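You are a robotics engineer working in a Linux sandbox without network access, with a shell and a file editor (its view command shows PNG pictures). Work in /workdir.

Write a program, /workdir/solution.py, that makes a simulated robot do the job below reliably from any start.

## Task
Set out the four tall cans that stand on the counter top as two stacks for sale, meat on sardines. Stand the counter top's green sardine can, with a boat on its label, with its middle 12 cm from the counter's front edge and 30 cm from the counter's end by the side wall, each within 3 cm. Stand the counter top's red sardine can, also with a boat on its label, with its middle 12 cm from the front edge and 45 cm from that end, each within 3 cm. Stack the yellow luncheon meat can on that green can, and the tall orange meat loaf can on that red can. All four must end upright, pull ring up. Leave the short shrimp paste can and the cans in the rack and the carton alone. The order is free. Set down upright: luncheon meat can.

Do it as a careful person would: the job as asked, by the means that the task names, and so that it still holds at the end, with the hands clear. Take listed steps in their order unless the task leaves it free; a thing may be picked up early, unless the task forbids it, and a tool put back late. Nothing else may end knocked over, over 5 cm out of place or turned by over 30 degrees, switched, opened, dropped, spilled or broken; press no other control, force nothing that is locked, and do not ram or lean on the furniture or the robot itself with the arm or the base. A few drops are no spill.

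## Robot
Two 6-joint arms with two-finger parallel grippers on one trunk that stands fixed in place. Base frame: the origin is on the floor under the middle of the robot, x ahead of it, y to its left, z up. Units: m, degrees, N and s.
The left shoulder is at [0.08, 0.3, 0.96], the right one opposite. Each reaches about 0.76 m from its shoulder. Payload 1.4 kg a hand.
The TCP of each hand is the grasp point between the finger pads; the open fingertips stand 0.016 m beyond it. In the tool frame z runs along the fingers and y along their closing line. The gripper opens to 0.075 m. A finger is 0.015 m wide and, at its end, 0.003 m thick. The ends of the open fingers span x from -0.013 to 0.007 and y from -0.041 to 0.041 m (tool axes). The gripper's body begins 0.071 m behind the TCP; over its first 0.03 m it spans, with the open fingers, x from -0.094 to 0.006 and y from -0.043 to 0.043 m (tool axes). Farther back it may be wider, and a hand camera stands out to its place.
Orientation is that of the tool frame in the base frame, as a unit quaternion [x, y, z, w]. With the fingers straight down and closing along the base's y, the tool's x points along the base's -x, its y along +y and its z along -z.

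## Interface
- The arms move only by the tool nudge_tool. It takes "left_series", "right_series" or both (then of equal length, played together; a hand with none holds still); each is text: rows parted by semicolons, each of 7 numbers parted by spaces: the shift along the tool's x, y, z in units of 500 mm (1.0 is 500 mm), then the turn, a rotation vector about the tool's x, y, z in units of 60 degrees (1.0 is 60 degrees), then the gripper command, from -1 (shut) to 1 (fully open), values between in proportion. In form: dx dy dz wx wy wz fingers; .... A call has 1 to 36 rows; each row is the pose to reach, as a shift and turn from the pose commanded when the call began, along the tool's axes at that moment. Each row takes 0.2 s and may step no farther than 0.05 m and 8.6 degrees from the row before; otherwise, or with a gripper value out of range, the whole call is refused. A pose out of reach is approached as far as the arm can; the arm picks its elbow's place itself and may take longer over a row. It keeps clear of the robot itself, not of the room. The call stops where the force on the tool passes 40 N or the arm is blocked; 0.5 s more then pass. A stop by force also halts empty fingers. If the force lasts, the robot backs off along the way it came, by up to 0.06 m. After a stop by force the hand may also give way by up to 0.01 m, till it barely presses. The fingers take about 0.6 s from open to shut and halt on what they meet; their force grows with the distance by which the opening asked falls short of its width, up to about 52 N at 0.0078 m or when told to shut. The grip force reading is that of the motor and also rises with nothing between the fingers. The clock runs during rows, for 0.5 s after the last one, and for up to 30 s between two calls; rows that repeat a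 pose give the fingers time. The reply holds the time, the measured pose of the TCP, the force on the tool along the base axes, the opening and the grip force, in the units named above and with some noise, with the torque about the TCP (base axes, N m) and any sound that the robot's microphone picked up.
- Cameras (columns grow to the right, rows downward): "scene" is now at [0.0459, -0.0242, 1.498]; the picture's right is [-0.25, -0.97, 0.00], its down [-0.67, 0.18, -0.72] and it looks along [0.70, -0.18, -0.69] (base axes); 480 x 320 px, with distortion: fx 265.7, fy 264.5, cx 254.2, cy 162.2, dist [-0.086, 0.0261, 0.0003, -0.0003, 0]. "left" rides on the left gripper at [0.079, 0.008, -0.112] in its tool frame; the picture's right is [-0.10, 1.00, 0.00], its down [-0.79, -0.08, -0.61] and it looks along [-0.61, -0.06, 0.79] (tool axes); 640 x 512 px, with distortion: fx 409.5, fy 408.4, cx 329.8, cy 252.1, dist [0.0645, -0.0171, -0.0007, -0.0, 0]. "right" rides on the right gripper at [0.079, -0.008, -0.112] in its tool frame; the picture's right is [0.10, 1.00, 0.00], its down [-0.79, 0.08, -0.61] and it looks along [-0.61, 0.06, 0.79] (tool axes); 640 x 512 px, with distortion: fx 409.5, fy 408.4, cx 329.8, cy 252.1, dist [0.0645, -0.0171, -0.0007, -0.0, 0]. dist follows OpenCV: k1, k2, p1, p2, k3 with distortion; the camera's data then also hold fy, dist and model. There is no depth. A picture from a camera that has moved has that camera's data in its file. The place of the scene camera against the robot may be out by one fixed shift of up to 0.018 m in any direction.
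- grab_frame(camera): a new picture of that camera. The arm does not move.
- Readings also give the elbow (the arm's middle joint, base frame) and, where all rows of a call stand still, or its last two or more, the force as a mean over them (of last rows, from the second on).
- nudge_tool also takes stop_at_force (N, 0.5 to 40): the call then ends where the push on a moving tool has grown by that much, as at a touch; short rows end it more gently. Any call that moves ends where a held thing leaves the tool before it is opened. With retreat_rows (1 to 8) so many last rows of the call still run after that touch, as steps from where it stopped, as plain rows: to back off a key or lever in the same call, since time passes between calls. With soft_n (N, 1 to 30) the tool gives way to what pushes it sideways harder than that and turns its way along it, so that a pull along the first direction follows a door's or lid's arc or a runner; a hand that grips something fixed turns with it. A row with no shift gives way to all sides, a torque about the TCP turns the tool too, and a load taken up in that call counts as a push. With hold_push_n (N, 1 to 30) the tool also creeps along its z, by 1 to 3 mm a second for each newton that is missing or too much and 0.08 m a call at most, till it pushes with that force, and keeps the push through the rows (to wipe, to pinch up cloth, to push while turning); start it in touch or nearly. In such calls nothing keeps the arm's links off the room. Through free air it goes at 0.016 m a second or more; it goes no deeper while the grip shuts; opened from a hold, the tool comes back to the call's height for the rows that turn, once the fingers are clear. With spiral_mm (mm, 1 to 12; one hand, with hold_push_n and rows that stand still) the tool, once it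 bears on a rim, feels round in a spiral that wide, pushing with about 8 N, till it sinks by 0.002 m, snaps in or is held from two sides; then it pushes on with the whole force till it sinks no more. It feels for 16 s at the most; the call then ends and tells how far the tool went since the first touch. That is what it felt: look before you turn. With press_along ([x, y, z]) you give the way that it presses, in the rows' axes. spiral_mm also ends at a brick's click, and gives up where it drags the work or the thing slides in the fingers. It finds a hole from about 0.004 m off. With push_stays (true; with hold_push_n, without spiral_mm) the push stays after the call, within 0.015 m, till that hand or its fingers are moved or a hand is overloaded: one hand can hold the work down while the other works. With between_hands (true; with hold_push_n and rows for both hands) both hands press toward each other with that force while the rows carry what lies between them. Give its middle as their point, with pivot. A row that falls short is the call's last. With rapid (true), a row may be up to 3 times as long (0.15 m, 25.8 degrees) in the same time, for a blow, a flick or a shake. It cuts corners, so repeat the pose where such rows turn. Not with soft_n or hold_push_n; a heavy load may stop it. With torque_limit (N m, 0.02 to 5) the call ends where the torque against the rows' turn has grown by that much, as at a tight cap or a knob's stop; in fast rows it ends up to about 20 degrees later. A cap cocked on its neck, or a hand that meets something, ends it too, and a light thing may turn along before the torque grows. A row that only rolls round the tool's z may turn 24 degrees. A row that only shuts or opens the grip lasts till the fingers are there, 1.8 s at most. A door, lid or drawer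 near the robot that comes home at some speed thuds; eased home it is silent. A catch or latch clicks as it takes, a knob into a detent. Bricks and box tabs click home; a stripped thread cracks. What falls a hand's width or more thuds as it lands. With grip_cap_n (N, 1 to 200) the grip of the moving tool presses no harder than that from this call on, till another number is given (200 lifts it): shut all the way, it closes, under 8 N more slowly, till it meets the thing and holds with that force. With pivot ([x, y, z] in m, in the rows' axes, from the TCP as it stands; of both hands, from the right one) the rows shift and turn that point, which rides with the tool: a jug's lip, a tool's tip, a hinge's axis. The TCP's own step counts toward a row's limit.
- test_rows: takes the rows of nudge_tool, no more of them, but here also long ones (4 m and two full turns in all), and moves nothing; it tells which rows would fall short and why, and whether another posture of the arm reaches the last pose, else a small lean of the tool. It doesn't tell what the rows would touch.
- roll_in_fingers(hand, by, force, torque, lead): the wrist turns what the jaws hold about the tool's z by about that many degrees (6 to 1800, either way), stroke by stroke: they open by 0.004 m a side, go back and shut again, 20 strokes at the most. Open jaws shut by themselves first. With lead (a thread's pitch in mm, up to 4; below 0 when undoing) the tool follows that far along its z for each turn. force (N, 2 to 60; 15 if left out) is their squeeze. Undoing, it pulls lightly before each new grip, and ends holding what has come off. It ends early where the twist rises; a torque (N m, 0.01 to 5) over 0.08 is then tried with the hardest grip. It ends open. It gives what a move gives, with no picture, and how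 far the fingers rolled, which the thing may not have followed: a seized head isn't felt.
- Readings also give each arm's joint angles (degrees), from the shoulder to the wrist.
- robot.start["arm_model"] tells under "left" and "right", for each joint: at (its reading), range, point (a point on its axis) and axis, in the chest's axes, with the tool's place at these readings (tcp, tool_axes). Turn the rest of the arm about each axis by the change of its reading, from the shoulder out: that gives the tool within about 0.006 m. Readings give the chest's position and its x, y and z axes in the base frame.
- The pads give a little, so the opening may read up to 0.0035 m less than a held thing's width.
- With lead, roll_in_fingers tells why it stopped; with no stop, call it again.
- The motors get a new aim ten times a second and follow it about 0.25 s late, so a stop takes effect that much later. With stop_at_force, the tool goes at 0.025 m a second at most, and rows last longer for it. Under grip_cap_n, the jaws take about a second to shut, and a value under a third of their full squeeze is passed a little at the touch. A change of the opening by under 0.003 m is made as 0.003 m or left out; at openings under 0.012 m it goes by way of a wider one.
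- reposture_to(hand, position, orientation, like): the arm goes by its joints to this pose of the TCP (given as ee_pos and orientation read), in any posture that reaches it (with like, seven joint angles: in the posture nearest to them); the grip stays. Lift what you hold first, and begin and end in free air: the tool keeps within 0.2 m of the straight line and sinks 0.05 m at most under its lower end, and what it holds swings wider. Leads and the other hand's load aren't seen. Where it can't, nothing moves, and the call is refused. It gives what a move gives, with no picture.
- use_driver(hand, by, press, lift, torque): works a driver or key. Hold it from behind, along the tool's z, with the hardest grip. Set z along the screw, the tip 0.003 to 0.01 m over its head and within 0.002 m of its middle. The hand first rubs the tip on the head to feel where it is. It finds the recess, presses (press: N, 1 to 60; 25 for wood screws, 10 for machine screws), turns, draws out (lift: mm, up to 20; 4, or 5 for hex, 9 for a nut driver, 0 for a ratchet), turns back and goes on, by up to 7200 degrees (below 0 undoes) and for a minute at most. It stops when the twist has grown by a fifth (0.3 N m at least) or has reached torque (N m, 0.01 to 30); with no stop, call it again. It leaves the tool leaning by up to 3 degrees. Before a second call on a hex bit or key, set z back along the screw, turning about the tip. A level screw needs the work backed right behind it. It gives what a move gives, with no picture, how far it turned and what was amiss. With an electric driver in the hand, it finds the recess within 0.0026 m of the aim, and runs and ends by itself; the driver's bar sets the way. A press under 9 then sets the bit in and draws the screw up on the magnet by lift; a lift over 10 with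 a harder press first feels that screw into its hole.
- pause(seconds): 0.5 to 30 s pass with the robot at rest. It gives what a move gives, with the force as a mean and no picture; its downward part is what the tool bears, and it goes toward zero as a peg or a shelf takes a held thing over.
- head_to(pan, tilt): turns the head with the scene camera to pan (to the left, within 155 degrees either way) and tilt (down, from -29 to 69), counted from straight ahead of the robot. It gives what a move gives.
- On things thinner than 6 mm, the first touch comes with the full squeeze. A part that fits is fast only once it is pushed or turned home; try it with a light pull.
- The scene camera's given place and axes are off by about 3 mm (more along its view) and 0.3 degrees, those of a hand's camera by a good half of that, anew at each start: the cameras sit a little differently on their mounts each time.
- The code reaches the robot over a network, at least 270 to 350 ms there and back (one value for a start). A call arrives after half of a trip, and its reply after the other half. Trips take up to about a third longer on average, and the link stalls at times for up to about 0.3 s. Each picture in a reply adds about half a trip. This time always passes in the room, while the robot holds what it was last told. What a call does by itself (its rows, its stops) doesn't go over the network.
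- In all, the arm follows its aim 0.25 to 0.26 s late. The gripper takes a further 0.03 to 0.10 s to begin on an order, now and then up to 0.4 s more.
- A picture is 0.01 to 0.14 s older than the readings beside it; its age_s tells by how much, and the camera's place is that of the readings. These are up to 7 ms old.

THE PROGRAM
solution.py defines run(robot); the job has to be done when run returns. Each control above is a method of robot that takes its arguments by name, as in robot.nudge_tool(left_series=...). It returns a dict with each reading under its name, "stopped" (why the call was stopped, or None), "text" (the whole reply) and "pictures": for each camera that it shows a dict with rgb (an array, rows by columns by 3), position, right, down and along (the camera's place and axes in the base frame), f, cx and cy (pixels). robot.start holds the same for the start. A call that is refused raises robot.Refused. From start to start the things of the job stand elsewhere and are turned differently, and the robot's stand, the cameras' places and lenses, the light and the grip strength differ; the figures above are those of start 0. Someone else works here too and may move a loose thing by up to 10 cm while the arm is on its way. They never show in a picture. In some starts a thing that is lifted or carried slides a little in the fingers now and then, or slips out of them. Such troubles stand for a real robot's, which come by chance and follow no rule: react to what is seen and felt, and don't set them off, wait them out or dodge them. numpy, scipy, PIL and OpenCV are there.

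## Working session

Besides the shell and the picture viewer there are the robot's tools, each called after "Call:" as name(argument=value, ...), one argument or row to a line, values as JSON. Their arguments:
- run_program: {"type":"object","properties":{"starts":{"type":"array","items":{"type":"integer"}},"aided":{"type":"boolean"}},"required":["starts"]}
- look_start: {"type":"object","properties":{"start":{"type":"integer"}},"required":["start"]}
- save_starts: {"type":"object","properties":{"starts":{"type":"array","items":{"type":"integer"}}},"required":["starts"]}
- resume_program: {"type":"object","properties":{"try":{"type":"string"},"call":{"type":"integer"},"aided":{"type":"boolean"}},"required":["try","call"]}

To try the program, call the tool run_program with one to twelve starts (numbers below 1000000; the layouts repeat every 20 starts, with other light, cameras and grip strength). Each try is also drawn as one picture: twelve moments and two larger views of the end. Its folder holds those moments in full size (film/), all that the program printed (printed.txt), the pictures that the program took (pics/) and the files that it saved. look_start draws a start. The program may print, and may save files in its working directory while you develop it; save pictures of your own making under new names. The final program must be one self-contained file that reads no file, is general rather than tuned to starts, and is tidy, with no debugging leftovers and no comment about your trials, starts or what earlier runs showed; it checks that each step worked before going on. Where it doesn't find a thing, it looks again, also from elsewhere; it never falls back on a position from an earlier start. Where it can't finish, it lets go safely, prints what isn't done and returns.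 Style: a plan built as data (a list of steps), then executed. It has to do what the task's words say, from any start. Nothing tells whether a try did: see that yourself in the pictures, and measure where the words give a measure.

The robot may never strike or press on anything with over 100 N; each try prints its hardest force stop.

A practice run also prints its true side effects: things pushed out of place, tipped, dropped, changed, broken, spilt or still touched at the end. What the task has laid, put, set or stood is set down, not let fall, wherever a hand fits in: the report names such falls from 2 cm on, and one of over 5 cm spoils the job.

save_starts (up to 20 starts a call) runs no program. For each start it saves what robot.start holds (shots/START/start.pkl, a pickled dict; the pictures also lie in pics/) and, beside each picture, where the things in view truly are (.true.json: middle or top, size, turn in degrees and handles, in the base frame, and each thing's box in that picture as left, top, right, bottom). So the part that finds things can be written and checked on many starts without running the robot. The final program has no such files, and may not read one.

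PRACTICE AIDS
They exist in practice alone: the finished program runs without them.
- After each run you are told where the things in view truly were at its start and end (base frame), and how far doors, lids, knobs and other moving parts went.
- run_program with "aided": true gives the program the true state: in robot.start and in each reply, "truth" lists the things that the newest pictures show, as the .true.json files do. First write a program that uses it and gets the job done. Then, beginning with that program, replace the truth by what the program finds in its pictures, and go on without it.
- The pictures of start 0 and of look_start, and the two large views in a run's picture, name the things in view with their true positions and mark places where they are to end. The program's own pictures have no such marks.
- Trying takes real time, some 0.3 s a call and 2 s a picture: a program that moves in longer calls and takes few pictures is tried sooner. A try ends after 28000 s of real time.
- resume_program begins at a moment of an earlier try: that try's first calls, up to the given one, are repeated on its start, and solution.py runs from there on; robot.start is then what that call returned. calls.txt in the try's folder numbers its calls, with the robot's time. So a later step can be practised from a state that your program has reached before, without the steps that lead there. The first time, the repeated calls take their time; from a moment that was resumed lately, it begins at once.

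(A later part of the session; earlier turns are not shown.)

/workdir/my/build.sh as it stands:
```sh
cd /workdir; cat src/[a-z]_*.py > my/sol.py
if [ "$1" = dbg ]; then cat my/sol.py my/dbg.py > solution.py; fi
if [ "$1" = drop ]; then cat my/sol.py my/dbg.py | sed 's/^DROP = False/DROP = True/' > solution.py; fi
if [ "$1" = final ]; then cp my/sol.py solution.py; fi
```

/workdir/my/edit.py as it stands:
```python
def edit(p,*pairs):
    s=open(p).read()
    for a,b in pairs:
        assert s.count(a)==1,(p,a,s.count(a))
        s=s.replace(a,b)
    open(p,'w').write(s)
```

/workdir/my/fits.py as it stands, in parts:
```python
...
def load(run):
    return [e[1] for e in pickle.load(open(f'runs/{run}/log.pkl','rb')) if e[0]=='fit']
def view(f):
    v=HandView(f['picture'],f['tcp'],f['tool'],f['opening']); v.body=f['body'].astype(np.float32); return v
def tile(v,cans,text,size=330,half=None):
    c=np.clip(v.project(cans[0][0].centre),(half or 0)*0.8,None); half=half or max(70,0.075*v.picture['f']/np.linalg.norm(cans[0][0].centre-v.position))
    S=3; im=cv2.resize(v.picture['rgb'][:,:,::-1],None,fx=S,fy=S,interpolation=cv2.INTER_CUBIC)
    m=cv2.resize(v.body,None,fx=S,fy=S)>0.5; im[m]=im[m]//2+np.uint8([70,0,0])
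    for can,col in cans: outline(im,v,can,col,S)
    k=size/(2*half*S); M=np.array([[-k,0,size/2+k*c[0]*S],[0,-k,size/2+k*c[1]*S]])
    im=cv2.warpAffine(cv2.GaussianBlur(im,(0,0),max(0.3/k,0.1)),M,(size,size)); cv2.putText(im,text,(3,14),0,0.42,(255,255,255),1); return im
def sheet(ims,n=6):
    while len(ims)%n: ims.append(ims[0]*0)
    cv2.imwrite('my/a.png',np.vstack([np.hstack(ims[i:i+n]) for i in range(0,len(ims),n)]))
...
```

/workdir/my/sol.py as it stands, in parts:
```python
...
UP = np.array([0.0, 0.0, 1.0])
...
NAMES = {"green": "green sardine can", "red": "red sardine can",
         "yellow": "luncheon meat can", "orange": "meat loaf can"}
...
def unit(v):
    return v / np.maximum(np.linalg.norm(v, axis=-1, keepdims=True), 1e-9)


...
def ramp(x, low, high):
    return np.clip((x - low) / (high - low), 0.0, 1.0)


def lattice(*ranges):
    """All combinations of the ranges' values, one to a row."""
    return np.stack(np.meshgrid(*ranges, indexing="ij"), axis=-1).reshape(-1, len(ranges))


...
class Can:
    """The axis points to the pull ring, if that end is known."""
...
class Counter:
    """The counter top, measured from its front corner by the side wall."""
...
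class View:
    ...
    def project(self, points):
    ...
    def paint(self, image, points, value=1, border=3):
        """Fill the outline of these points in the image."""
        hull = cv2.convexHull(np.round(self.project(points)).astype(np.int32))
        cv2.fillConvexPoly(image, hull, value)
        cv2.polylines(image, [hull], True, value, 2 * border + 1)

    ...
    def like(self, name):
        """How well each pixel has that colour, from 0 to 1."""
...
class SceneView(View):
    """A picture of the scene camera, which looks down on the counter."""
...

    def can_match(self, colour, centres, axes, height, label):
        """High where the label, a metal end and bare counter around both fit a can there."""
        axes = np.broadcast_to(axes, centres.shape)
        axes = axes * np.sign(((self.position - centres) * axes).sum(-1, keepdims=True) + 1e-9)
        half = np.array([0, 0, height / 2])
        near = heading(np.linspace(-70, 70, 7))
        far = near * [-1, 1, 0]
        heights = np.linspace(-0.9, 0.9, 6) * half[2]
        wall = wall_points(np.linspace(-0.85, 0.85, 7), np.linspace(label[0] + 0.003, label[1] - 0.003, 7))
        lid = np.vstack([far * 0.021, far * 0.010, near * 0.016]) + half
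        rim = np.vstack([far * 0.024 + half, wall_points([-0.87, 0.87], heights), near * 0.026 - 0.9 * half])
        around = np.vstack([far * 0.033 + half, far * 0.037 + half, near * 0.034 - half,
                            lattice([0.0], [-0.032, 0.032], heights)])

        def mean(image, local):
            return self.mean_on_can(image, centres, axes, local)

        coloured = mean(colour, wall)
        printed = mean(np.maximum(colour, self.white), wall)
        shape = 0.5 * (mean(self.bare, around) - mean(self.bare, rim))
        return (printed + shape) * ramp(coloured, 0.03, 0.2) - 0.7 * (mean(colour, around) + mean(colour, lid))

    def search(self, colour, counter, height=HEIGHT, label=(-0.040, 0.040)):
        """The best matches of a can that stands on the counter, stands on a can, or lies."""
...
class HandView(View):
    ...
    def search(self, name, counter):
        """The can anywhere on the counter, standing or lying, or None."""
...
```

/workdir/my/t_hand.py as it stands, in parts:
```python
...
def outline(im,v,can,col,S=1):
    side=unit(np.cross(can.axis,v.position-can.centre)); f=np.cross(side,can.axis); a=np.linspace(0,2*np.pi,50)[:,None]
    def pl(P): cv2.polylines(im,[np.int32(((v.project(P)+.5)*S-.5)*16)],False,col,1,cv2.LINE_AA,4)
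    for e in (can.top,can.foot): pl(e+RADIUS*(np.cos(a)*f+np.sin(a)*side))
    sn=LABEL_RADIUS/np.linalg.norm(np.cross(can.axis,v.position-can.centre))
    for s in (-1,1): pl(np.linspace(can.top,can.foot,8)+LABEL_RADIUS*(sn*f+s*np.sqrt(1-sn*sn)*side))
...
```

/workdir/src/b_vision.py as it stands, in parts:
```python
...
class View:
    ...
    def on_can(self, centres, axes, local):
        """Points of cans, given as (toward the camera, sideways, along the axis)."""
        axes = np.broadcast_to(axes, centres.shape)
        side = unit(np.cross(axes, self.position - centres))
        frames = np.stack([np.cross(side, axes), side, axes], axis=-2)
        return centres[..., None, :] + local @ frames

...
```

```bash
cd /workdir; awk '/DROP/{f=1} f' runs/015_start3/trace.txt | cut -c1-190 | head -20; echo; grep -B8 -A8 -m1 "fell short" runs/015_start8/trace.txt | cut -c1-190; echo;  grep -E "^TAKE|^PUT|TROUBLE" runs/015_start15/trace.txt | cut -c1-100 | head -32; grep -B12 -m1 "no clear way" runs/015_start15/trace.txt | cut -c1-200
```

```text
227s DROP yellow
229s left move [0.0, 0.0, 90.0] err [-22.0, 6.9, -18.7] [-1.9, -1.3, 1.0] shift [-3.8, 15.2, 3.0] op 0.0514 
231s left move [19.9, 1.4, 0.0] err [-5.6, 1.1, 0.2] [-0.7, -0.7, 0.7] shift [-3.8, 15.2, 3.0] op 0.0514 
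FINGERS -1 yellow [555.0, -82.0, 947.0] 90 -> [555.0, -82.0, 947.0] 90 op 0.0 twist [-2.2, -1.1, 2.8]
TROUBLE move the luncheon meat can the luncheon meat can is not in the fingers
FINGERS 1 yellow [555.0, -82.0, 947.0] 90 -> [555.0, -82.0, 947.0] 90 op 0.075 twist [-2.2, -1.1, 2.8]
240s left move [-31.8, 101.7, 31.5] err [-1.9, -1.8, 0.9] [-0.1, 0.3, 0.2] shift [-3.8, 15.2, 3.0] op 0.075 
244s left move [-155.3, 228.1, 3.5] err [-2.6, -1.0, 3.9] [0.1, -0.2, 0.1] shift [-3.8, 15.2, 3.0] op 0.075 
GLANCE 0.0 unseen set() {'red': ([123.5, 443.0], 963), 'orange': ([103.3, 535.2], 963), 'yellow': ([210.7, 248.3], 963)}
TAKE orange left az -30.0 pitch 55
253s left move [22.1, -38.7, -79.8] err [1.6, 0.4, 1.5] [0.0, -0.0, 0.1] shift [-3.8, 15.2, 3.0] op 0.075 
  fit orange OK d [3.7, -1.5, -5.4] tilt [0.4, -1.3] q 0.89 0.35 vs true [2.3, 13.8, -5.6] 0
256s left move [40.6, -25.2, -29.8] err [-0.5, 0.5, 1.3] [0.2, 0.4, -0.0] shift [-7.1, 17.5, 8.4] op 0.075 
  fit orange OK d [0.1, 0.6, 0.1] tilt [0.9, -1.0] q 0.91 0.34 vs true [-1.2, 15.9, -0.1] 0
260s left move [31.6, -18.2, -19.5] err [-0.4, -0.0, 1.1] [-0.0, -0.1, -0.1] shift [-7.0, 17.2, 8.3] op 0.075 
  fit orange OK d [0.0, -0.9, 0.2] tilt [1.1, -0.2] q 0.90 0.34 vs true [-1.3, 14.5, -0.0] 0
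263s left move [23.9, -14.2, -14.6] err [-1.2, 0.8, -1.9] [0.0, 0.1, 0.1] shift [-7.1, 18.0, 8.1] op 0.075 
  fit orange OK d [1.0, -0.7, 1.1] tilt [0.6, -0.4] q 0.87 0.37 vs true [-0.3, 14.7, 0.8] 0
267s left move [33.4, -19.5, -15.4] err [-0.5, 0.2, 1.3] [-0.3, -0.2, 0.3] shift [-8.1, 18.7, 7.0] op 0.075 
FINGERS -1 orange [442.0, 215.0, 964.0] 0 -> [443.0, 215.0, 964.0] 0 op 0.0518 twist [-1.7, -1.1, 2.2]

287s right move [-1.5, 0.5, -2.8] err [1.2, 0.8, -4.6] [0.0, -0.0, -0.0] shift [-10.6, 5.6, -0.2] op 0.053 NF
288s right move [-1.2, -0.8, 0.6] err [-0.5, -0.2, -3.5] [-0.0, 0.4, -0.0] shift [-10.6, 5.6, -0.2] op 0.053 NF
290s right move [0.5, 0.2, -0.5] err [0.7, -0.3, -0.1] [-0.0, 0.0, -0.0] shift [-10.6, 5.6, -0.2] op 0.053 NF
291s right move [-0.7, 0.3, -3.9] err [0.7, 0.2, 3.6] [0.1, -0.4, -0.1] shift [-10.6, 5.6, -0.2] op 0.053 NF
292s right move [-0.7, -0.2, -7.6] err [0.7, 0.2, 7.2] [0.1, -0.6, -0.0] shift [-10.6, 5.6, -0.2] op 0.053 NF
294s right move [0.0, 0.0, -2.0] err [0.0, 0.1, 2.1] [0.1, -0.4, 0.0] shift [-10.6, 5.6, -0.2] op 0.053 NF
FINGERS 1 yellow [532.0, -241.0, 947.0] 90 -> [531.0, -241.0, 947.0] 90 op 0.075 twist [0.4, -0.6, -0.5]
298s right move [0.0, 0.0, 110.0] err [33.3, -0.3, 12.1] [-0.6, -15.3, -0.6] shift [-10.6, 5.6, -0.2] op 0.075 
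TROUBLE move the luncheon meat can the right hand fell short of its aim
304s right move [-255.0, -110.6, 45.1] err [-2.6, 0.4, 0.5] [0.0, 0.1, -0.2] shift [-10.6, 5.6, -0.2] op 0.075 
GLANCE 0.0 unseen set() {'orange': ([242.6, 444.6], 963), 'red': ([128.4, 447.2], 963), 'green': ([100.6, 548.3], 963), 'yellow': ([189.2, 124.2], 947)}
TAKE orange left az -67.5 pitch 55
318s left move [220.4, -123.8, -81.0] err [-0.3, 2.1, 1.1] [0.2, -0.0, 0.4] shift [-4.6, 12.9, -9.8] op 0.075 
  fit orange OK d [4.2, 1.1, -2.7] tilt [-1.8, -0.7] q 0.90 0.29 vs true [-4.3, 8.1, -3.0] 0
321s left move [20.2, -43.2, -26.8] err [0.5, -0.9, -0.9] [-0.3, 0.1, -0.1] shift [-7.3, 12.4, -7.0] op 0.075 
  fit orange OK d [-1.5, 0.4, 1.9] tilt [-0.0, -0.5] q 0.91 0.30 vs true [-10.1, 7.4, 1.7] 0
324s left move [11.7, -32.0, -15.5] err [-0.6, -0.2, 0.8] [0.1, -0.0, -0.1] shift [-5.7, 12.1, -8.9] op 0.075 

TAKE green right az 30.0 pitch 55
PUT green [120.0, 300.0] [0. 0. 1.] None
TAKE red left az -30.0 pitch 55
PUT red [120.0, 450.0] [0. 0. 1.] None
TAKE orange left az -52.5 pitch 55
PUT orange [124.6, 445.8] [0. 0. 1.] red
TROUBLE move the meat loaf can the meat loaf can is not in the fingers
TAKE green left az 7.5 pitch 55
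PUT green [190.0, 620.0] [0. 0. 1.] None
TAKE red left az -45.0 pitch 55
PUT red [120.0, 620.0] [0. 0. 1.] None
TAKE orange left az -7.5 pitch 135
TROUBLE move the meat loaf can its pull ring is at the other end
TAKE orange right az 7.5 pitch -45
PUT orange [120.0, 300.0] [ 0. -1.  0.] None
TAKE red left az -7.5 pitch 55
PUT red [120.0, 450.0] [0. 0. 1.] None
TAKE orange right az 7.5 pitch 55
PUT orange [100.0, 210.0] [0. 0. 1.] None
TAKE orange right az 30.0 pitch 55
PUT orange [126.5, 446.9] [0. 0. 1.] red
TAKE green left az -30.0 pitch 55
PUT green [120.0, 300.0] [0. 0. 1.] None
TROUBLE move the green sardine can the left hand has no clear way
PUT green [205.0, 630.9] [0. 0. 1.] None
TAKE green left az -45.0 pitch 55
PUT green [120.0, 300.0] [0. 0. 1.] None
TROUBLE move the green sardine can the left hand has no clear way
PUT green [211.7, 630.5] [0. 0. 1.] None
TAKE green left az -15.0 pitch 55
PUT green [120.0, 300.0] [0. 0. 1.] None
TROUBLE move the green sardine can the left hand has no clear way
648s left move [38.5, -28.9, -19.0] err [1.8, 0.7, 0.4] [0.0, -0.2, -0.3] shift [17.7, 15.8, 2.1] op 0.0751 
  fit green OK d [-2.1, 0.8, -0.5] tilt [0.7, 0.6] q 0.90 0.35 vs true [23.1, 15.6, -0.8] 0
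652s left move [27.5, -17.4, -19.3] err [-0.2, -1.5, 0.0] [0.2, 0.4, 0.1] shift [19.6, 14.6, 2.7] op 0.0751 
  fit green OK d [-1.1, 0.4, -0.4] tilt [-0.2, -0.8] q 0.91 0.33 vs true [24.1, 15.3, -0.7] 0
655s left move [22.3, -12.0, -14.2] err [1.4, 0.9, 0.2] [-0.1, -0.4, -0.1] shift [20.8, 14.5, 3.1] op 0.0751 
  fit green OK d [0.0, -0.6, -0.8] tilt [0.8, -0.6] q 0.91 0.39 vs true [25.3, 14.2, -1.1] 0
658s left move [29.8, -19.6, -19.4] err [0.5, 0.3, 0.3] [-0.0, -0.1, -0.3] shift [20.8, 15.2, 3.9] op 0.0751 
FINGERS -1 green [538.0, 257.0, 964.0] 0 -> [540.0, 260.0, 964.0] 0 op 0.052 twist [-1.4, -1.8, 1.9]
  fit green OK d [0.8, 1.9, 0.3] tilt [-0.6, 0.8] q 0.85 0.38 vs true [24.2, 14.0, 0.0] 0
667s left move [0.0, 0.0, 24.0] err [0.2, -0.9, -2.4] [-0.3, 0.4, 0.2] shift [20.0, 13.1, 3.6] op 0.052 
PUT green [120.0, 300.0] [0. 0. 1.] None
  fit green OK d [1.0, 1.8, -0.3] tilt [0.8, 0.3] q 0.92 0.39 vs true [23.4, 12.0, 0.1] 1
TROUBLE move the green sardine can the left hand has no clear way
```

```bash
cd /workdir; python3 - <<'EOF'
import sys; sys.path.insert(0,'my')
from fits import *
F=load('015_start3'); i=[k for k,f in enumerate(F) if f['t']>232]
ims=[]
for k in i[:6]:
    f=F[k]; v=view(f); ims.append(tile(v,[(Can(*f['found']),(255,0,255)),(Can(*f['expected']),(0,255,255))],'%d %s %.2f %.2f'%(k,f['name'],*f['q']),size=400))
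sheet(ims,3)
EOF
```

```text
(no output)
```

View /workdir/my/a.png

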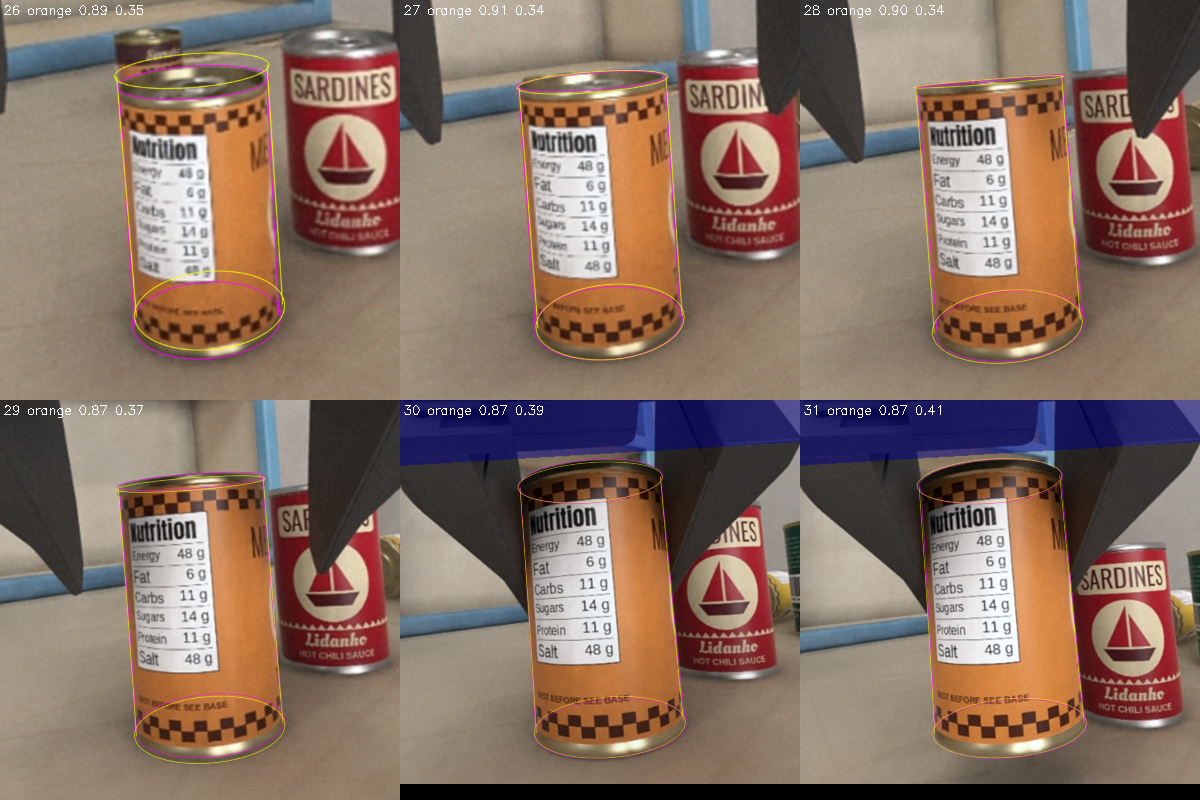

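```bash
cd /workdir; cat > my/sc.py <<'EOF'
import sys,pickle; sys.path.insert(0,'my')
from sol import *
from t_hand import outline
rows=[]
for a in sys.argv[1:]:
    run,t,name=a.split(':')
    e=[e[1] for e in pickle.load(open(f'runs/{run}/log.pkl','rb')) if e[0]=='scene' and e[1]['t']>=float(t)][0]
    v=SceneView(e['picture']); C=Counter(*e['counter']); S=7
    im=cv2.resize(e['picture']['rgb'][:,:,::-1],None,fx=S,fy=S,interpolation=cv2.INTER_CUBIC)
    r=v.search(v.like(name),C); print(a,[(((k.centre-e['true'][name])*1000).round().tolist(),round(float(q),2)) for k,q in r])
    outline(im,v,r[0][0],(255,0,255),S); outline(im,v,r[2][0],(255,255,0),S)
    c=(v.project(e['true'][name])*S).astype(int); sl=np.s_[c[1]-170:c[1]+170,c[0]-170:c[0]+170]
    m=np.dstack([v.bare,v.white,v.like(name)]); m=cv2.resize((m*255).astype(np.uint8),None,fx=S,fy=S)
    rows.append(np.vstack([im[sl],m[sl]]))
cv2.imwrite('my/a.png',np.hstack(rows))
EOF
python3 my/sc.py 015_start3:243:yellow 015_start15:620:green 015_start15:700:green; grep -E "GLANCE" runs/015_start15/trace.txt | cut -c1-200 | sed -n 4,14p
```

```text
015_start3:243:yellow [([-8.0, 25.0, 17.0], 0.91), ([-82.0, 29.0, 104.0], 0.85), ([-27.0, 19.0, 0.0], 0.91)]
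015_start15:620:green [([25.0, 15.0, -0.0], 1.2), ([-51.0, -31.0, 87.0], 0.75), ([-2.0, -1.0, -17.0], 0.97)]
015_start15:700:green [([25.0, 13.0, -0.0], 1.17), ([-56.0, -24.0, 87.0], 0.66), ([1.0, -1.0, -17.0], 0.98)]
GLANCE 0.008 unseen set() {}
GLANCE 0.0 unseen set() {'yellow': ([264.0, 320.8], 963), 'orange': ([263.3, 440.4], 963), 'green': ([126.9, 305.9], 963), 'red': ([124.6, 445.8], 963)}
GLANCE 0.0 unseen set() {'yellow': ([264.8, 320.8], 963), 'green': ([126.9, 305.9], 963), 'red': ([124.6, 445.0], 963), 'orange': ([184.8, 399.2], 947)}
GLANCE 0.0 unseen set() {'yellow': ([264.8, 320.8], 963), 'red': ([124.6, 445.0], 963), 'orange': ([185.1, 399.6], 947), 'green': ([204.2, 631.3], 963)}
GLANCE 0.0 unseen set() {'yellow': ([264.0, 320.8], 963), 'orange': ([185.9, 400.4], 947), 'green': ([202.6, 630.1], 963), 'red': ([130.2, 624.4], 963)}
GLANCE 0.0 unseen set() {'yellow': ([264.0, 320.8], 963), 'orange': ([185.9, 400.4], 947), 'green': ([199.6, 630.1], 963), 'red': ([130.2, 624.7], 963)}
GLANCE 0.0 unseen set() {'yellow': ([264.8, 320.8], 963), 'green': ([199.6, 630.9], 963), 'red': ([130.2, 624.7], 963), 'orange': ([139.4, 296.7], 947)}
GLANCE 0.0 unseen set() {'yellow': ([264.8, 320.8], 963), 'green': ([204.2, 631.6], 963), 'orange': ([139.0, 296.7], 947), 'red': ([126.5, 447.3], 963)}
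GLANCE 0.008 unseen set() {}
GLANCE 0.0 unseen set() {'yellow': ([264.0, 320.8], 963), 'green': ([204.2, 631.3], 963), 'red': ([126.5, 446.9], 963), 'orange': ([109.4, 216.8], 963)}
GLANCE 0.0 unseen set() {'yellow': ([264.0, 320.8], 963), 'green': ([205.0, 632.0], 963), 'orange': ([126.9, 446.1], 1051)}
```

View /workdir/my/a.png

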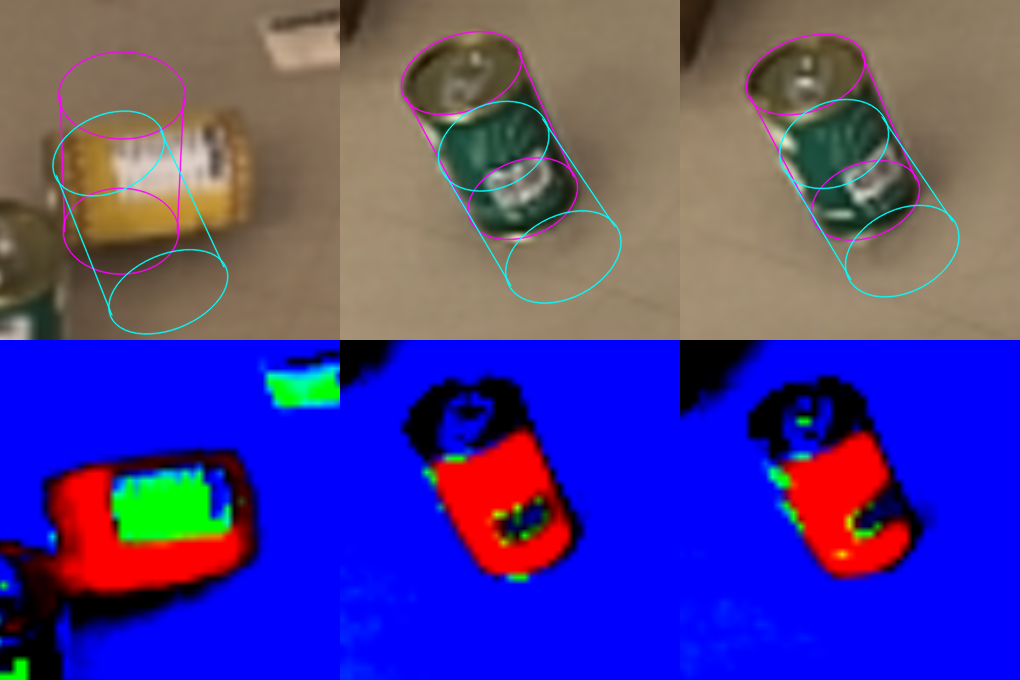

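```bash
cd /workdir; cat > my/mk_scenes.py <<'EOF'
import sys,glob,pickle; sys.path.insert(0,'my')
import numpy as np
out=[]
for p in sorted(glob.glob('runs/*/log.pkl')):
    try: L=[e[1] for e in pickle.load(open(p,'rb')) if e[0]=='scene']
    except Exception as x: print(p,x); continue
    done=[]
    for f in L:
        if f.get('least',1) or 'counter' not in f or len(f.get('true',{}))<4: continue
        key=np.concatenate([f['true'][k] for k in sorted(f['true'])])
        if any(np.abs(key-d).max()<0.006 for d in done): continue
        done.append(key); f['run']=p.split('/')[1]; out.append(f)
pickle.dump(out,open('my/scenes.pkl','wb')); print(len(out))
EOF
python3 my/mk_scenes.py
cat > my/t_sc2.py <<'EOF'
import sys,pickle; sys.path.insert(0,'my')
from sol import *
S=pickle.load(open('my/scenes.pkl','rb')); part=int(sys.argv[1]); M=[]
for f in S[part::2]:
    v=SceneView(f['picture']); C=Counter(*f['counter'])
    for n,t in f['true'].items():
        kind=2 if 60<f['tilt'][n]<120 else int(t[2]>1.0)
        r=v.search(v.like(n),C); q=[x[1] for x in r]; q[2]-=0.05
        d=np.linalg.norm(r[kind][0].centre-t); other=max(q[k] for k in range(3) if k!=kind and k!=1)
        if kind==2 or q[kind]-other<0.1 or d>0.032: print(f['run'],int(f['t']),n,'SUL'[kind],'d%.0f'%(d*1000),np.round(q,2).tolist(),'margin %.2f'%(q[kind]-other))
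EOF
python3 - <<'EOF'
import sys; sys.path.insert(0,'my')
from edit import edit
edit('src/b_vision.py',
('''    def can_match(self, colour, centres, axes, height, label):
        """High where the label, a metal end and bare counter around both fit a can there."""
''','''    def can_match(self, colour, centres, axes, height, label):
        """High where the label, a metal end and bare counter around both fit a can there."""
        clear = np.array([0, 0, height / 2 + (0 if axes is UP else 0.005)])     # a lying can's ends may be seen edge-on
'''),
('far * 0.010, near * 0.016]) + half','far * 0.010, near * 0.016]) + clear'),
('[far * 0.033 + half, far * 0.037 + half, near * 0.034 - half,','[far * 0.033 + clear, far * 0.037 + clear, near * 0.034 - clear,'))
EOF
sh my/build.sh; export OMP_NUM_THREADS=1 OPENBLAS_NUM_THREADS=1; python3 my/t_sc2.py 0 > /tmp/a & python3 my/t_sc2.py 1 > /tmp/b; wait; sort /tmp/a /tmp/b
```

```text
198
008_start6 289 orange U d19 [1.05, 1.14, 1.03] margin 0.09
009_start16 118 orange S d21 [0.69, 0.51, 0.72] margin -0.02
009_start16 174 orange S d384 [0.47, 0.5, 0.74] margin -0.27
009_start16 254 orange S d386 [0.47, 0.5, 0.73] margin -0.25
009_start16 295 orange S d23 [0.61, 0.5, 0.71] margin -0.10
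009_start16 349 orange S d21 [0.65, 0.51, 0.72] margin -0.08
010_start20 398 yellow S d10 [0.84, 0.55, 0.78] margin 0.06
010_start21 295 orange U d9 [1.09, 1.18, 1.06] margin 0.09
010_start34 267 orange L d7 [0.68, 0.73, 1.04] margin 0.36
010_start34 325 orange L d9 [0.69, 0.67, 0.87] margin 0.18
010_start36 32 orange S d5 [1.03, 0.68, 0.97] margin 0.06
010_start36 358 orange S d6 [0.78, 0.48, 0.69] margin 0.09
010_start36 411 orange S d7 [0.76, 0.48, 0.69] margin 0.07
010_start36 475 orange S d7 [0.76, 0.49, 0.69] margin 0.07
010_start36 538 orange S d7 [0.77, 0.48, 0.71] margin 0.07
010_start36 89 orange S d5 [1.03, 0.68, 0.98] margin 0.05
013_start34 274 orange L d8 [0.69, 0.71, 1.04] margin 0.35
013_start34 340 orange L d10 [0.71, 0.72, 1.08] margin 0.36
013_start34 402 green S d8 [0.28, 0.11, 0.18] margin 0.10
013_start34 402 orange L d9 [0.78, 0.7, 1.15] margin 0.38
013_start34 563 green S d8 [0.28, 0.11, 0.18] margin 0.10
013_start34 563 orange L d10 [0.84, 0.73, 1.09] margin 0.25
013_start34 636 orange L d11 [0.75, 0.72, 1.18] margin 0.43
013_start34 722 green S d8 [0.26, 0.1, 0.17] margin 0.10
014_start11 232 yellow L d15 [0.87, 0.9, 1.04] margin 0.17
014_start11 295 yellow L d14 [0.88, 0.9, 1.04] margin 0.16
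014_start11 396 yellow L d11 [0.82, 0.83, 1.15] margin 0.33
014_start11 678 orange S d32 [0.89, 0.75, 0.88] margin 0.01
014_start2 237 green S d17 [0.6, 0.32, 0.51] margin 0.09
014_start2 413 orange U d14 [0.93, 1.14, 1.07] margin 0.07
014_start2 469 orange U d14 [0.95, 1.15, 1.08] margin 0.07
014_start2 547 orange U d14 [0.94, 1.14, 1.08] margin 0.06
014_start3 186 orange L d13 [0.85, 0.69, 0.96] margin 0.11
014_start8 204 orange L d19 [0.75, 0.75, 0.89] margin 0.13
014_start8 268 orange L d20 [0.82, 0.73, 0.95] margin 0.13
014_start8 444 orange L d13 [0.78, 0.71, 1.04] margin 0.26
014_start8 509 green L d11 [0.74, 0.74, 0.94] margin 0.20
014_start8 509 orange L d13 [0.82, 0.68, 1.17] margin 0.35
014_start8 620 green L d11 [0.84, 0.75, 1.03] margin 0.19
014_start8 620 orange L d12 [0.82, 0.68, 1.19] margin 0.37
015_start11 219 yellow L d12 [0.8, 0.82, 1.01] margin 0.21
015_start15 182 orange L d21 [0.68, 0.68, 0.94] margin 0.26
015_start15 259 orange L d23 [0.68, 0.68, 0.98] margin 0.30
015_start15 330 orange L d23 [0.81, 0.76, 1.26] margin 0.44
015_start15 417 orange L d23 [0.88, 0.72, 1.22] margin 0.34
015_start15 478 orange L d23 [0.89, 0.72, 1.23] margin 0.33
015_start3 244 yellow L d16 [0.91, 0.85, 0.96] margin 0.05
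015_start3 327 yellow L d17 [0.92, 0.85, 0.97] margin 0.05
015_start8 175 yellow L d16 [0.76, 0.73, 0.82] margin 0.05
015_start8 242 yellow L d17 [0.85, 0.82, 1.05] margin 0.20
015_start8 303 yellow L d11 [0.82, 0.71, 1.16] margin 0.34
015_start8 375 yellow L d11 [0.82, 0.72, 1.15] margin 0.33
```

```bash
cd /workdir; cat > my/t_sc2.py <<'EOF'
import sys,pickle; sys.path.insert(0,'my')
from sol import *
from multiprocessing import Pool
S=pickle.load(open('my/scenes.pkl','rb'))
def one(f):
    v=SceneView(f['picture']); C=Counter(*f['counter']); out=[]
    for n,t in f['true'].items():
        kind=2 if 60<f['tilt'][n]<120 else int(t[2]>1.0)
        r=v.search(v.like(n),C); q=[x[1] for x in r]; q[2]-=0.05
        out.append((f['run'],int(f['t']),n,kind,np.linalg.norm(r[kind][0].centre-t),q))
    if not f['tilt']['orange']>60:
        col=v.like('orange'); v.paint(col,f['true']['orange']+lattice(*[[-0.045,0.045]]*2,[-0.055,0.055]),0)
        out.append((f['run'],int(f['t']),'none',0,0,[x[1]-0.05*(i==2) for i,x in enumerate(v.search(col,C))]))
    return out
R=sum(Pool(2).map(one,S),[])
P=lambda x: np.round(np.percentile(x,[0,3,10,50,100]),2).tolist()
for n in list(NAMES):
    for k in range(3):
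        X=[r for r in R if r[2]==n and r[3]==k]
        if X: print(n,'SUL'[k],len(X),'q',P([r[5][k] for r in X]),'margin',P([r[5][k]-max(r[5][j] for j in (0,2) if j!=k) for r in X]),'d',P([r[4]*1000 for r in X])[3:])
print('short as orange',[P([r[5][k] for r in R if r[2]=='none'])[3:] for k in range(3)])
if len(sys.argv)>1:
  for r in R:
    if r[2]!='none' and (r[5][r[3]]-max(r[5][j] for j in (0,2) if j!=r[3])<0.06 or r[4]>0.032): print(r[:4],round(r[4]*1000),np.round(r[5],2).tolist())
EOF
export OMP_NUM_THREADS=1 OPENBLAS_NUM_THREADS=1; python3 my/t_sc2.py
python3 - <<'EOF'
import sys; sys.path.insert(0,'my')
from edit import edit
edit('src/b_vision.py',
('''        return (printed + shape) * ramp(coloured, 0.03, 0.2) - 0.7 * (mean(colour, around) + mean(colour, lid))''',
'''        stray = 0.7 * (mean(colour, around) + mean(colour, lid)) + 0.4 * mean(self.white, around)
        return (printed + shape) * ramp(coloured, 0.03, 0.2) - stray - 0.15 * (axes[:, 2] > 0.9) * mean(self.bare, lid)'''))
EOF
sh my/build.sh; python3 my/t_sc2.py v
```

```text
green S 196 q [0.26, 0.63, 0.84, 1.01, 1.31] margin [0.09, 0.15, 0.22, 0.32, 0.51] d [11.81, 29.3]
green L 2 q [0.94, 0.94, 0.95, 0.98, 1.03] margin [0.19, 0.19, 0.19, 0.2, 0.2] d [11.36, 11.41]
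red S 198 q [0.75, 0.91, 0.96, 1.1, 1.35] margin [0.14, 0.21, 0.24, 0.31, 0.5] d [14.1, 25.64]
yellow S 147 q [0.77, 0.9, 1.08, 1.2, 1.38] margin [0.06, 0.21, 0.23, 0.28, 0.49] d [11.88, 25.87]
yellow U 41 q [1.14, 1.16, 1.17, 1.24, 1.39] margin [0.1, 0.11, 0.16, 0.21, 0.39] d [13.62, 22.98]
yellow L 10 q [0.82, 0.85, 0.95, 1.04, 1.16] margin [0.05, 0.05, 0.05, 0.18, 0.34] d [14.26, 16.72]
orange S 143 q [0.47, 0.71, 0.93, 1.15, 1.4] margin [-0.27, -0.01, 0.11, 0.29, 0.42] d [13.4, 386.39]
orange U 37 q [1.14, 1.14, 1.16, 1.21, 1.35] margin [0.06, 0.07, 0.09, 0.18, 0.36] d [13.9, 24.08]
orange L 18 q [0.87, 0.88, 0.92, 1.06, 1.26] margin [0.11, 0.12, 0.13, 0.33, 0.44] d [12.96, 23.47]
short as orange [[0.53, 0.69], [0.55, 0.84], [0.75, 0.82]]
green S 196 q [0.21, 0.59, 0.81, 0.97, 1.29] margin [0.05, 0.12, 0.18, 0.28, 0.45] d [11.82, 29.3]
green L 2 q [0.92, 0.93, 0.93, 0.98, 1.03] margin [0.31, 0.31, 0.31, 0.32, 0.34] d [11.36, 11.41]
red S 198 q [0.66, 0.83, 0.92, 1.05, 1.34] margin [0.07, 0.17, 0.2, 0.28, 0.47] d [13.96, 25.64]
yellow S 147 q [0.69, 0.84, 1.02, 1.13, 1.3] margin [0.04, 0.15, 0.17, 0.22, 0.42] d [11.88, 25.5]
yellow U 41 q [1.05, 1.05, 1.12, 1.17, 1.32] margin [0.09, 0.1, 0.11, 0.18, 0.36] d [13.25, 23.73]
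yellow L 10 q [0.79, 0.84, 0.94, 1.03, 1.16] margin [0.19, 0.2, 0.21, 0.31, 0.55] d [13.06, 16.72]
orange S 143 q [0.44, 0.65, 0.89, 1.08, 1.3] margin [-0.29, -0.07, 0.07, 0.21, 0.41] d [13.4, 383.3]
orange U 37 q [1.07, 1.07, 1.08, 1.14, 1.29] margin [0.04, 0.05, 0.05, 0.12, 0.32] d [13.53, 24.08]
orange L 18 q [0.8, 0.81, 0.82, 1.06, 1.26] margin [0.15, 0.16, 0.23, 0.5, 0.59] d [13.11, 35.96]
short as orange [[0.51, 0.6], [0.53, 0.68], [0.75, 0.82]]
('009_start14', 202, 'orange', 0) 7 [0.77, 0.52, 0.74]
('009_start14', 256, 'orange', 0) 7 [0.76, 0.51, 0.74]
('009_start16', 118, 'orange', 0) 375 [0.46, 0.48, 0.72]
('009_start16', 174, 'orange', 0) 383 [0.44, 0.47, 0.74]
('009_start16', 254, 'orange', 0) 383 [0.45, 0.47, 0.73]
('009_start16', 295, 'orange', 0) 22 [0.59, 0.47, 0.71]
('009_start16', 349, 'orange', 0) 20 [0.63, 0.48, 0.72]
('010_start20', 398, 'yellow', 0) 10 [0.79, 0.47, 0.75]
('010_start21', 295, 'orange', 1) 9 [1.0, 1.1, 1.05]
('010_start21', 348, 'orange', 1) 10 [0.99, 1.11, 1.06]
('010_start21', 432, 'orange', 1) 9 [0.99, 1.12, 1.06]
('010_start36', 32, 'orange', 0) 5 [0.99, 0.63, 0.97]
('010_start36', 89, 'orange', 0) 5 [0.99, 0.62, 0.98]
('010_start36', 358, 'orange', 0) 6 [0.74, 0.47, 0.69]
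('010_start36', 411, 'orange', 0) 7 [0.73, 0.47, 0.69]
('010_start36', 475, 'orange', 0) 7 [0.72, 0.48, 0.69]
('010_start36', 538, 'orange', 0) 7 [0.74, 0.48, 0.71]
('013_start34', 402, 'green', 0) 8 [0.22, 0.0, 0.18]
('013_start34', 563, 'green', 0) 8 [0.22, 0.0, 0.18]
('013_start34', 636, 'green', 0) 7 [0.23, 0.0, 0.17]
('013_start34', 722, 'green', 0) 8 [0.21, 0.01, 0.16]
('014_start2', 413, 'orange', 1) 15 [0.83, 1.08, 1.03]
('014_start2', 469, 'orange', 1) 14 [0.84, 1.08, 1.03]
('014_start2', 547, 'orange', 1) 14 [0.84, 1.08, 1.03]
('014_start8', 268, 'orange', 2) 36 [0.66, 0.61, 0.82]
('014_start8', 444, 'orange', 2) 36 [0.63, 0.6, 0.8]
```

```bash
cd /workdir; python3 - <<'EOF'
import sys; sys.path.insert(0,'my')
from edit import edit
edit('src/b_vision.py',
('''0.4 * mean(self.white, around)''','0.25 * mean(self.white, around)'),(''' - stray - 0.15 * (axes[:, 2] > 0.9) * mean(self.bare, lid)''',' - stray'))
EOF
sh my/build.sh; export OMP_NUM_THREADS=1 OPENBLAS_NUM_THREADS=1; python3 my/t_sc2.py v; python3 my/sc.py 010_start36:32:orange 010_start36:358:orange 014_start2:413:orange
```

```text
green S 196 q [0.26, 0.63, 0.84, 1.01, 1.31] margin [0.1, 0.15, 0.22, 0.32, 0.51] d [11.81, 29.3]
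green L 2 q [0.93, 0.93, 0.94, 0.98, 1.03] margin [0.19, 0.19, 0.19, 0.2, 0.2] d [11.36, 11.41]
red S 198 q [0.73, 0.88, 0.95, 1.1, 1.35] margin [0.13, 0.21, 0.24, 0.31, 0.5] d [14.1, 25.64]
yellow S 147 q [0.77, 0.89, 1.08, 1.2, 1.38] margin [0.08, 0.21, 0.23, 0.28, 0.49] d [11.88, 25.87]
yellow U 41 q [1.14, 1.16, 1.17, 1.24, 1.38] margin [0.11, 0.11, 0.17, 0.22, 0.41] d [13.25, 23.35]
yellow L 10 q [0.8, 0.84, 0.94, 1.03, 1.16] margin [0.04, 0.05, 0.07, 0.18, 0.37] d [14.65, 17.07]
orange S 143 q [0.47, 0.71, 0.93, 1.15, 1.4] margin [-0.27, -0.01, 0.11, 0.29, 0.48] d [13.4, 386.39]
orange U 37 q [1.14, 1.14, 1.15, 1.2, 1.34] margin [0.09, 0.09, 0.1, 0.19, 0.36] d [13.9, 24.08]
orange L 18 q [0.8, 0.81, 0.83, 1.06, 1.26] margin [0.0, 0.01, 0.08, 0.35, 0.44] d [13.48, 35.63]
short as orange [[0.52, 0.69], [0.55, 0.75], [0.75, 0.82]]
('009_start16', 118, 'orange', 0) 21 [0.69, 0.51, 0.72]
('009_start16', 174, 'orange', 0) 384 [0.47, 0.5, 0.74]
('009_start16', 254, 'orange', 0) 386 [0.47, 0.5, 0.73]
('009_start16', 295, 'orange', 0) 23 [0.61, 0.5, 0.71]
('009_start16', 349, 'orange', 0) 21 [0.65, 0.51, 0.72]
('010_start36', 32, 'orange', 0) 5 [1.03, 0.68, 0.97]
('010_start36', 89, 'orange', 0) 5 [1.03, 0.68, 0.98]
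('014_start11', 678, 'orange', 0) 32 [0.89, 0.75, 0.88]
('014_start8', 268, 'orange', 2) 36 [0.82, 0.73, 0.82]
('014_start8', 444, 'orange', 2) 36 [0.78, 0.71, 0.8]
('015_start8', 175, 'yellow', 2) 17 [0.76, 0.71, 0.8]
010_start36:32:orange [([2.0, -5.0, -0.0], 1.03), ([-88.0, -7.0, 87.0], 0.68), ([-19.0, -6.0, -17.0], 1.02)]
010_start36:358:orange [([3.0, -5.0, -0.0], 0.78), ([3.0, 295.0, 87.0], 0.47), ([124.0, 317.0, -17.0], 0.74)]
014_start2:413:orange [([114.0, 11.0, -87.0], 0.91), ([14.0, 1.0, 0.0], 1.14), ([71.0, 5.0, -104.0], 1.1)]
```

View /workdir/my/a.png

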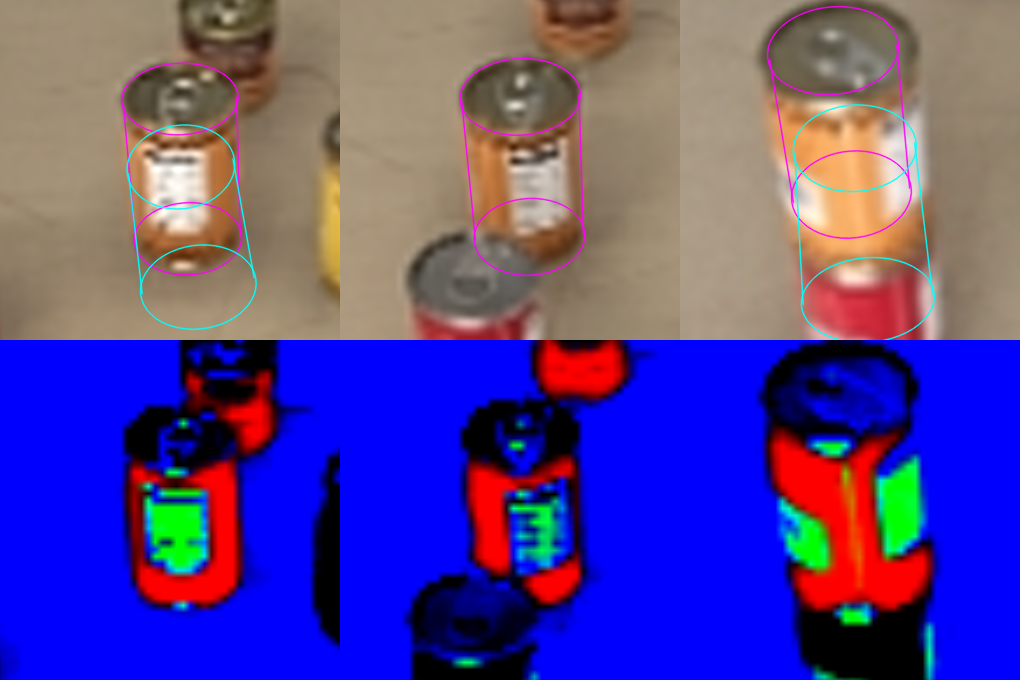

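```bash
cd /workdir; python3 - <<'EOF'
import sys; sys.path.insert(0,'my')
from edit import edit
edit('src/b_vision.py',
('''        stray = 0.7 * (mean(colour, around) + mean(colour, lid)) + 0.25 * mean(self.white, around)
        return (printed + shape) * ramp(coloured, 0.03, 0.2) - stray''',
'''        stray = 0.7 * (mean(colour, around) + mean(colour, lid)) + 0.3 * np.abs(facing) * (mean(self.bare, lid) - 0.4)
        return (printed + shape) * ramp(coloured, 0.03, 0.2) - stray'''),
('''        axes = np.broadcast_to(axes, centres.shape)
        axes = axes * np.sign(((self.position - centres) * axes).sum(-1, keepdims=True) + 1e-9)
''','''        facing = (unit(self.position - centres) * axes).sum(-1)
        axes = axes * np.copysign(1, facing)[:, None]
'''))
EOF
sh my/build.sh; export OMP_NUM_THREADS=1 OPENBLAS_NUM_THREADS=1; python3 my/t_sc2.py v
```

```text
green S 196 q [0.28, 0.66, 0.88, 1.04, 1.36] margin [0.06, 0.13, 0.34, 0.46, 0.61] d [11.82, 29.3]
green L 2 q [0.98, 0.98, 0.99, 1.02, 1.07] margin [0.31, 0.31, 0.31, 0.33, 0.34] d [10.96, 11.11]
red S 198 q [0.76, 0.92, 1.01, 1.13, 1.42] margin [0.09, 0.37, 0.39, 0.47, 0.67] d [13.9, 25.64]
yellow S 147 q [0.74, 0.92, 1.08, 1.19, 1.37] margin [0.03, 0.18, 0.22, 0.37, 0.58] d [11.73, 25.5]
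yellow U 41 q [1.09, 1.09, 1.17, 1.22, 1.39] margin [0.02, 0.03, 0.05, 0.13, 0.41] d [13.25, 23.73]
yellow L 10 q [0.82, 0.86, 0.94, 1.07, 1.14] margin [0.15, 0.15, 0.15, 0.32, 0.44] d [14.13, 16.72]
orange S 143 q [0.51, 0.72, 0.96, 1.13, 1.37] margin [-0.27, -0.04, 0.17, 0.36, 0.55] d [13.4, 383.3]
orange U 37 q [1.13, 1.14, 1.14, 1.21, 1.36] margin [-0.02, -0.01, 0.01, 0.11, 0.32] d [13.56, 23.7]
orange L 18 q [0.89, 0.92, 0.95, 1.09, 1.25] margin [0.3, 0.3, 0.32, 0.45, 0.58] d [12.94, 24.65]
short as orange [[0.58, 0.66], [0.59, 0.87], [0.74, 0.87]]
('008_start4', 207, 'yellow', 1) 7 [1.06, 1.24, 1.19]
('008_start4', 360, 'yellow', 1) 8 [1.08, 1.23, 1.19]
('008_start4', 434, 'yellow', 1) 7 [1.07, 1.23, 1.19]
('008_start4', 434, 'orange', 1) 8 [1.05, 1.21, 1.16]
('009_start16', 118, 'orange', 0) 375 [0.52, 0.54, 0.78]
('009_start16', 174, 'orange', 0) 383 [0.51, 0.53, 0.77]
('009_start16', 254, 'orange', 0) 383 [0.51, 0.53, 0.76]
('009_start16', 295, 'orange', 0) 22 [0.66, 0.53, 0.76]
('009_start16', 349, 'orange', 0) 20 [0.7, 0.54, 0.78]
('010_start19', 205, 'yellow', 1) 13 [0.93, 1.09, 1.05]
('010_start19', 294, 'yellow', 1) 13 [0.93, 1.09, 1.06]
('010_start19', 374, 'yellow', 1) 13 [0.91, 1.1, 1.05]
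('010_start20', 398, 'yellow', 0) 10 [0.85, 0.54, 0.82]
('010_start20', 486, 'yellow', 1) 9 [1.0, 1.11, 1.09]
('010_start21', 295, 'orange', 1) 10 [1.07, 1.15, 1.14]
('010_start21', 348, 'orange', 1) 10 [1.05, 1.16, 1.14]
('010_start21', 432, 'orange', 1) 10 [1.05, 1.17, 1.15]
('010_start25', 567, 'orange', 1) 14 [1.1, 1.28, 1.23]
('013_start34', 920, 'orange', 1) 9 [1.07, 1.16, 1.11]
('014_start2', 413, 'orange', 1) 15 [0.91, 1.14, 1.15]
('014_start2', 469, 'orange', 1) 15 [0.92, 1.14, 1.15]
('014_start2', 547, 'orange', 1) 14 [0.92, 1.13, 1.15]
('015_start8', 493, 'orange', 1) 13 [1.08, 1.21, 1.15]
```

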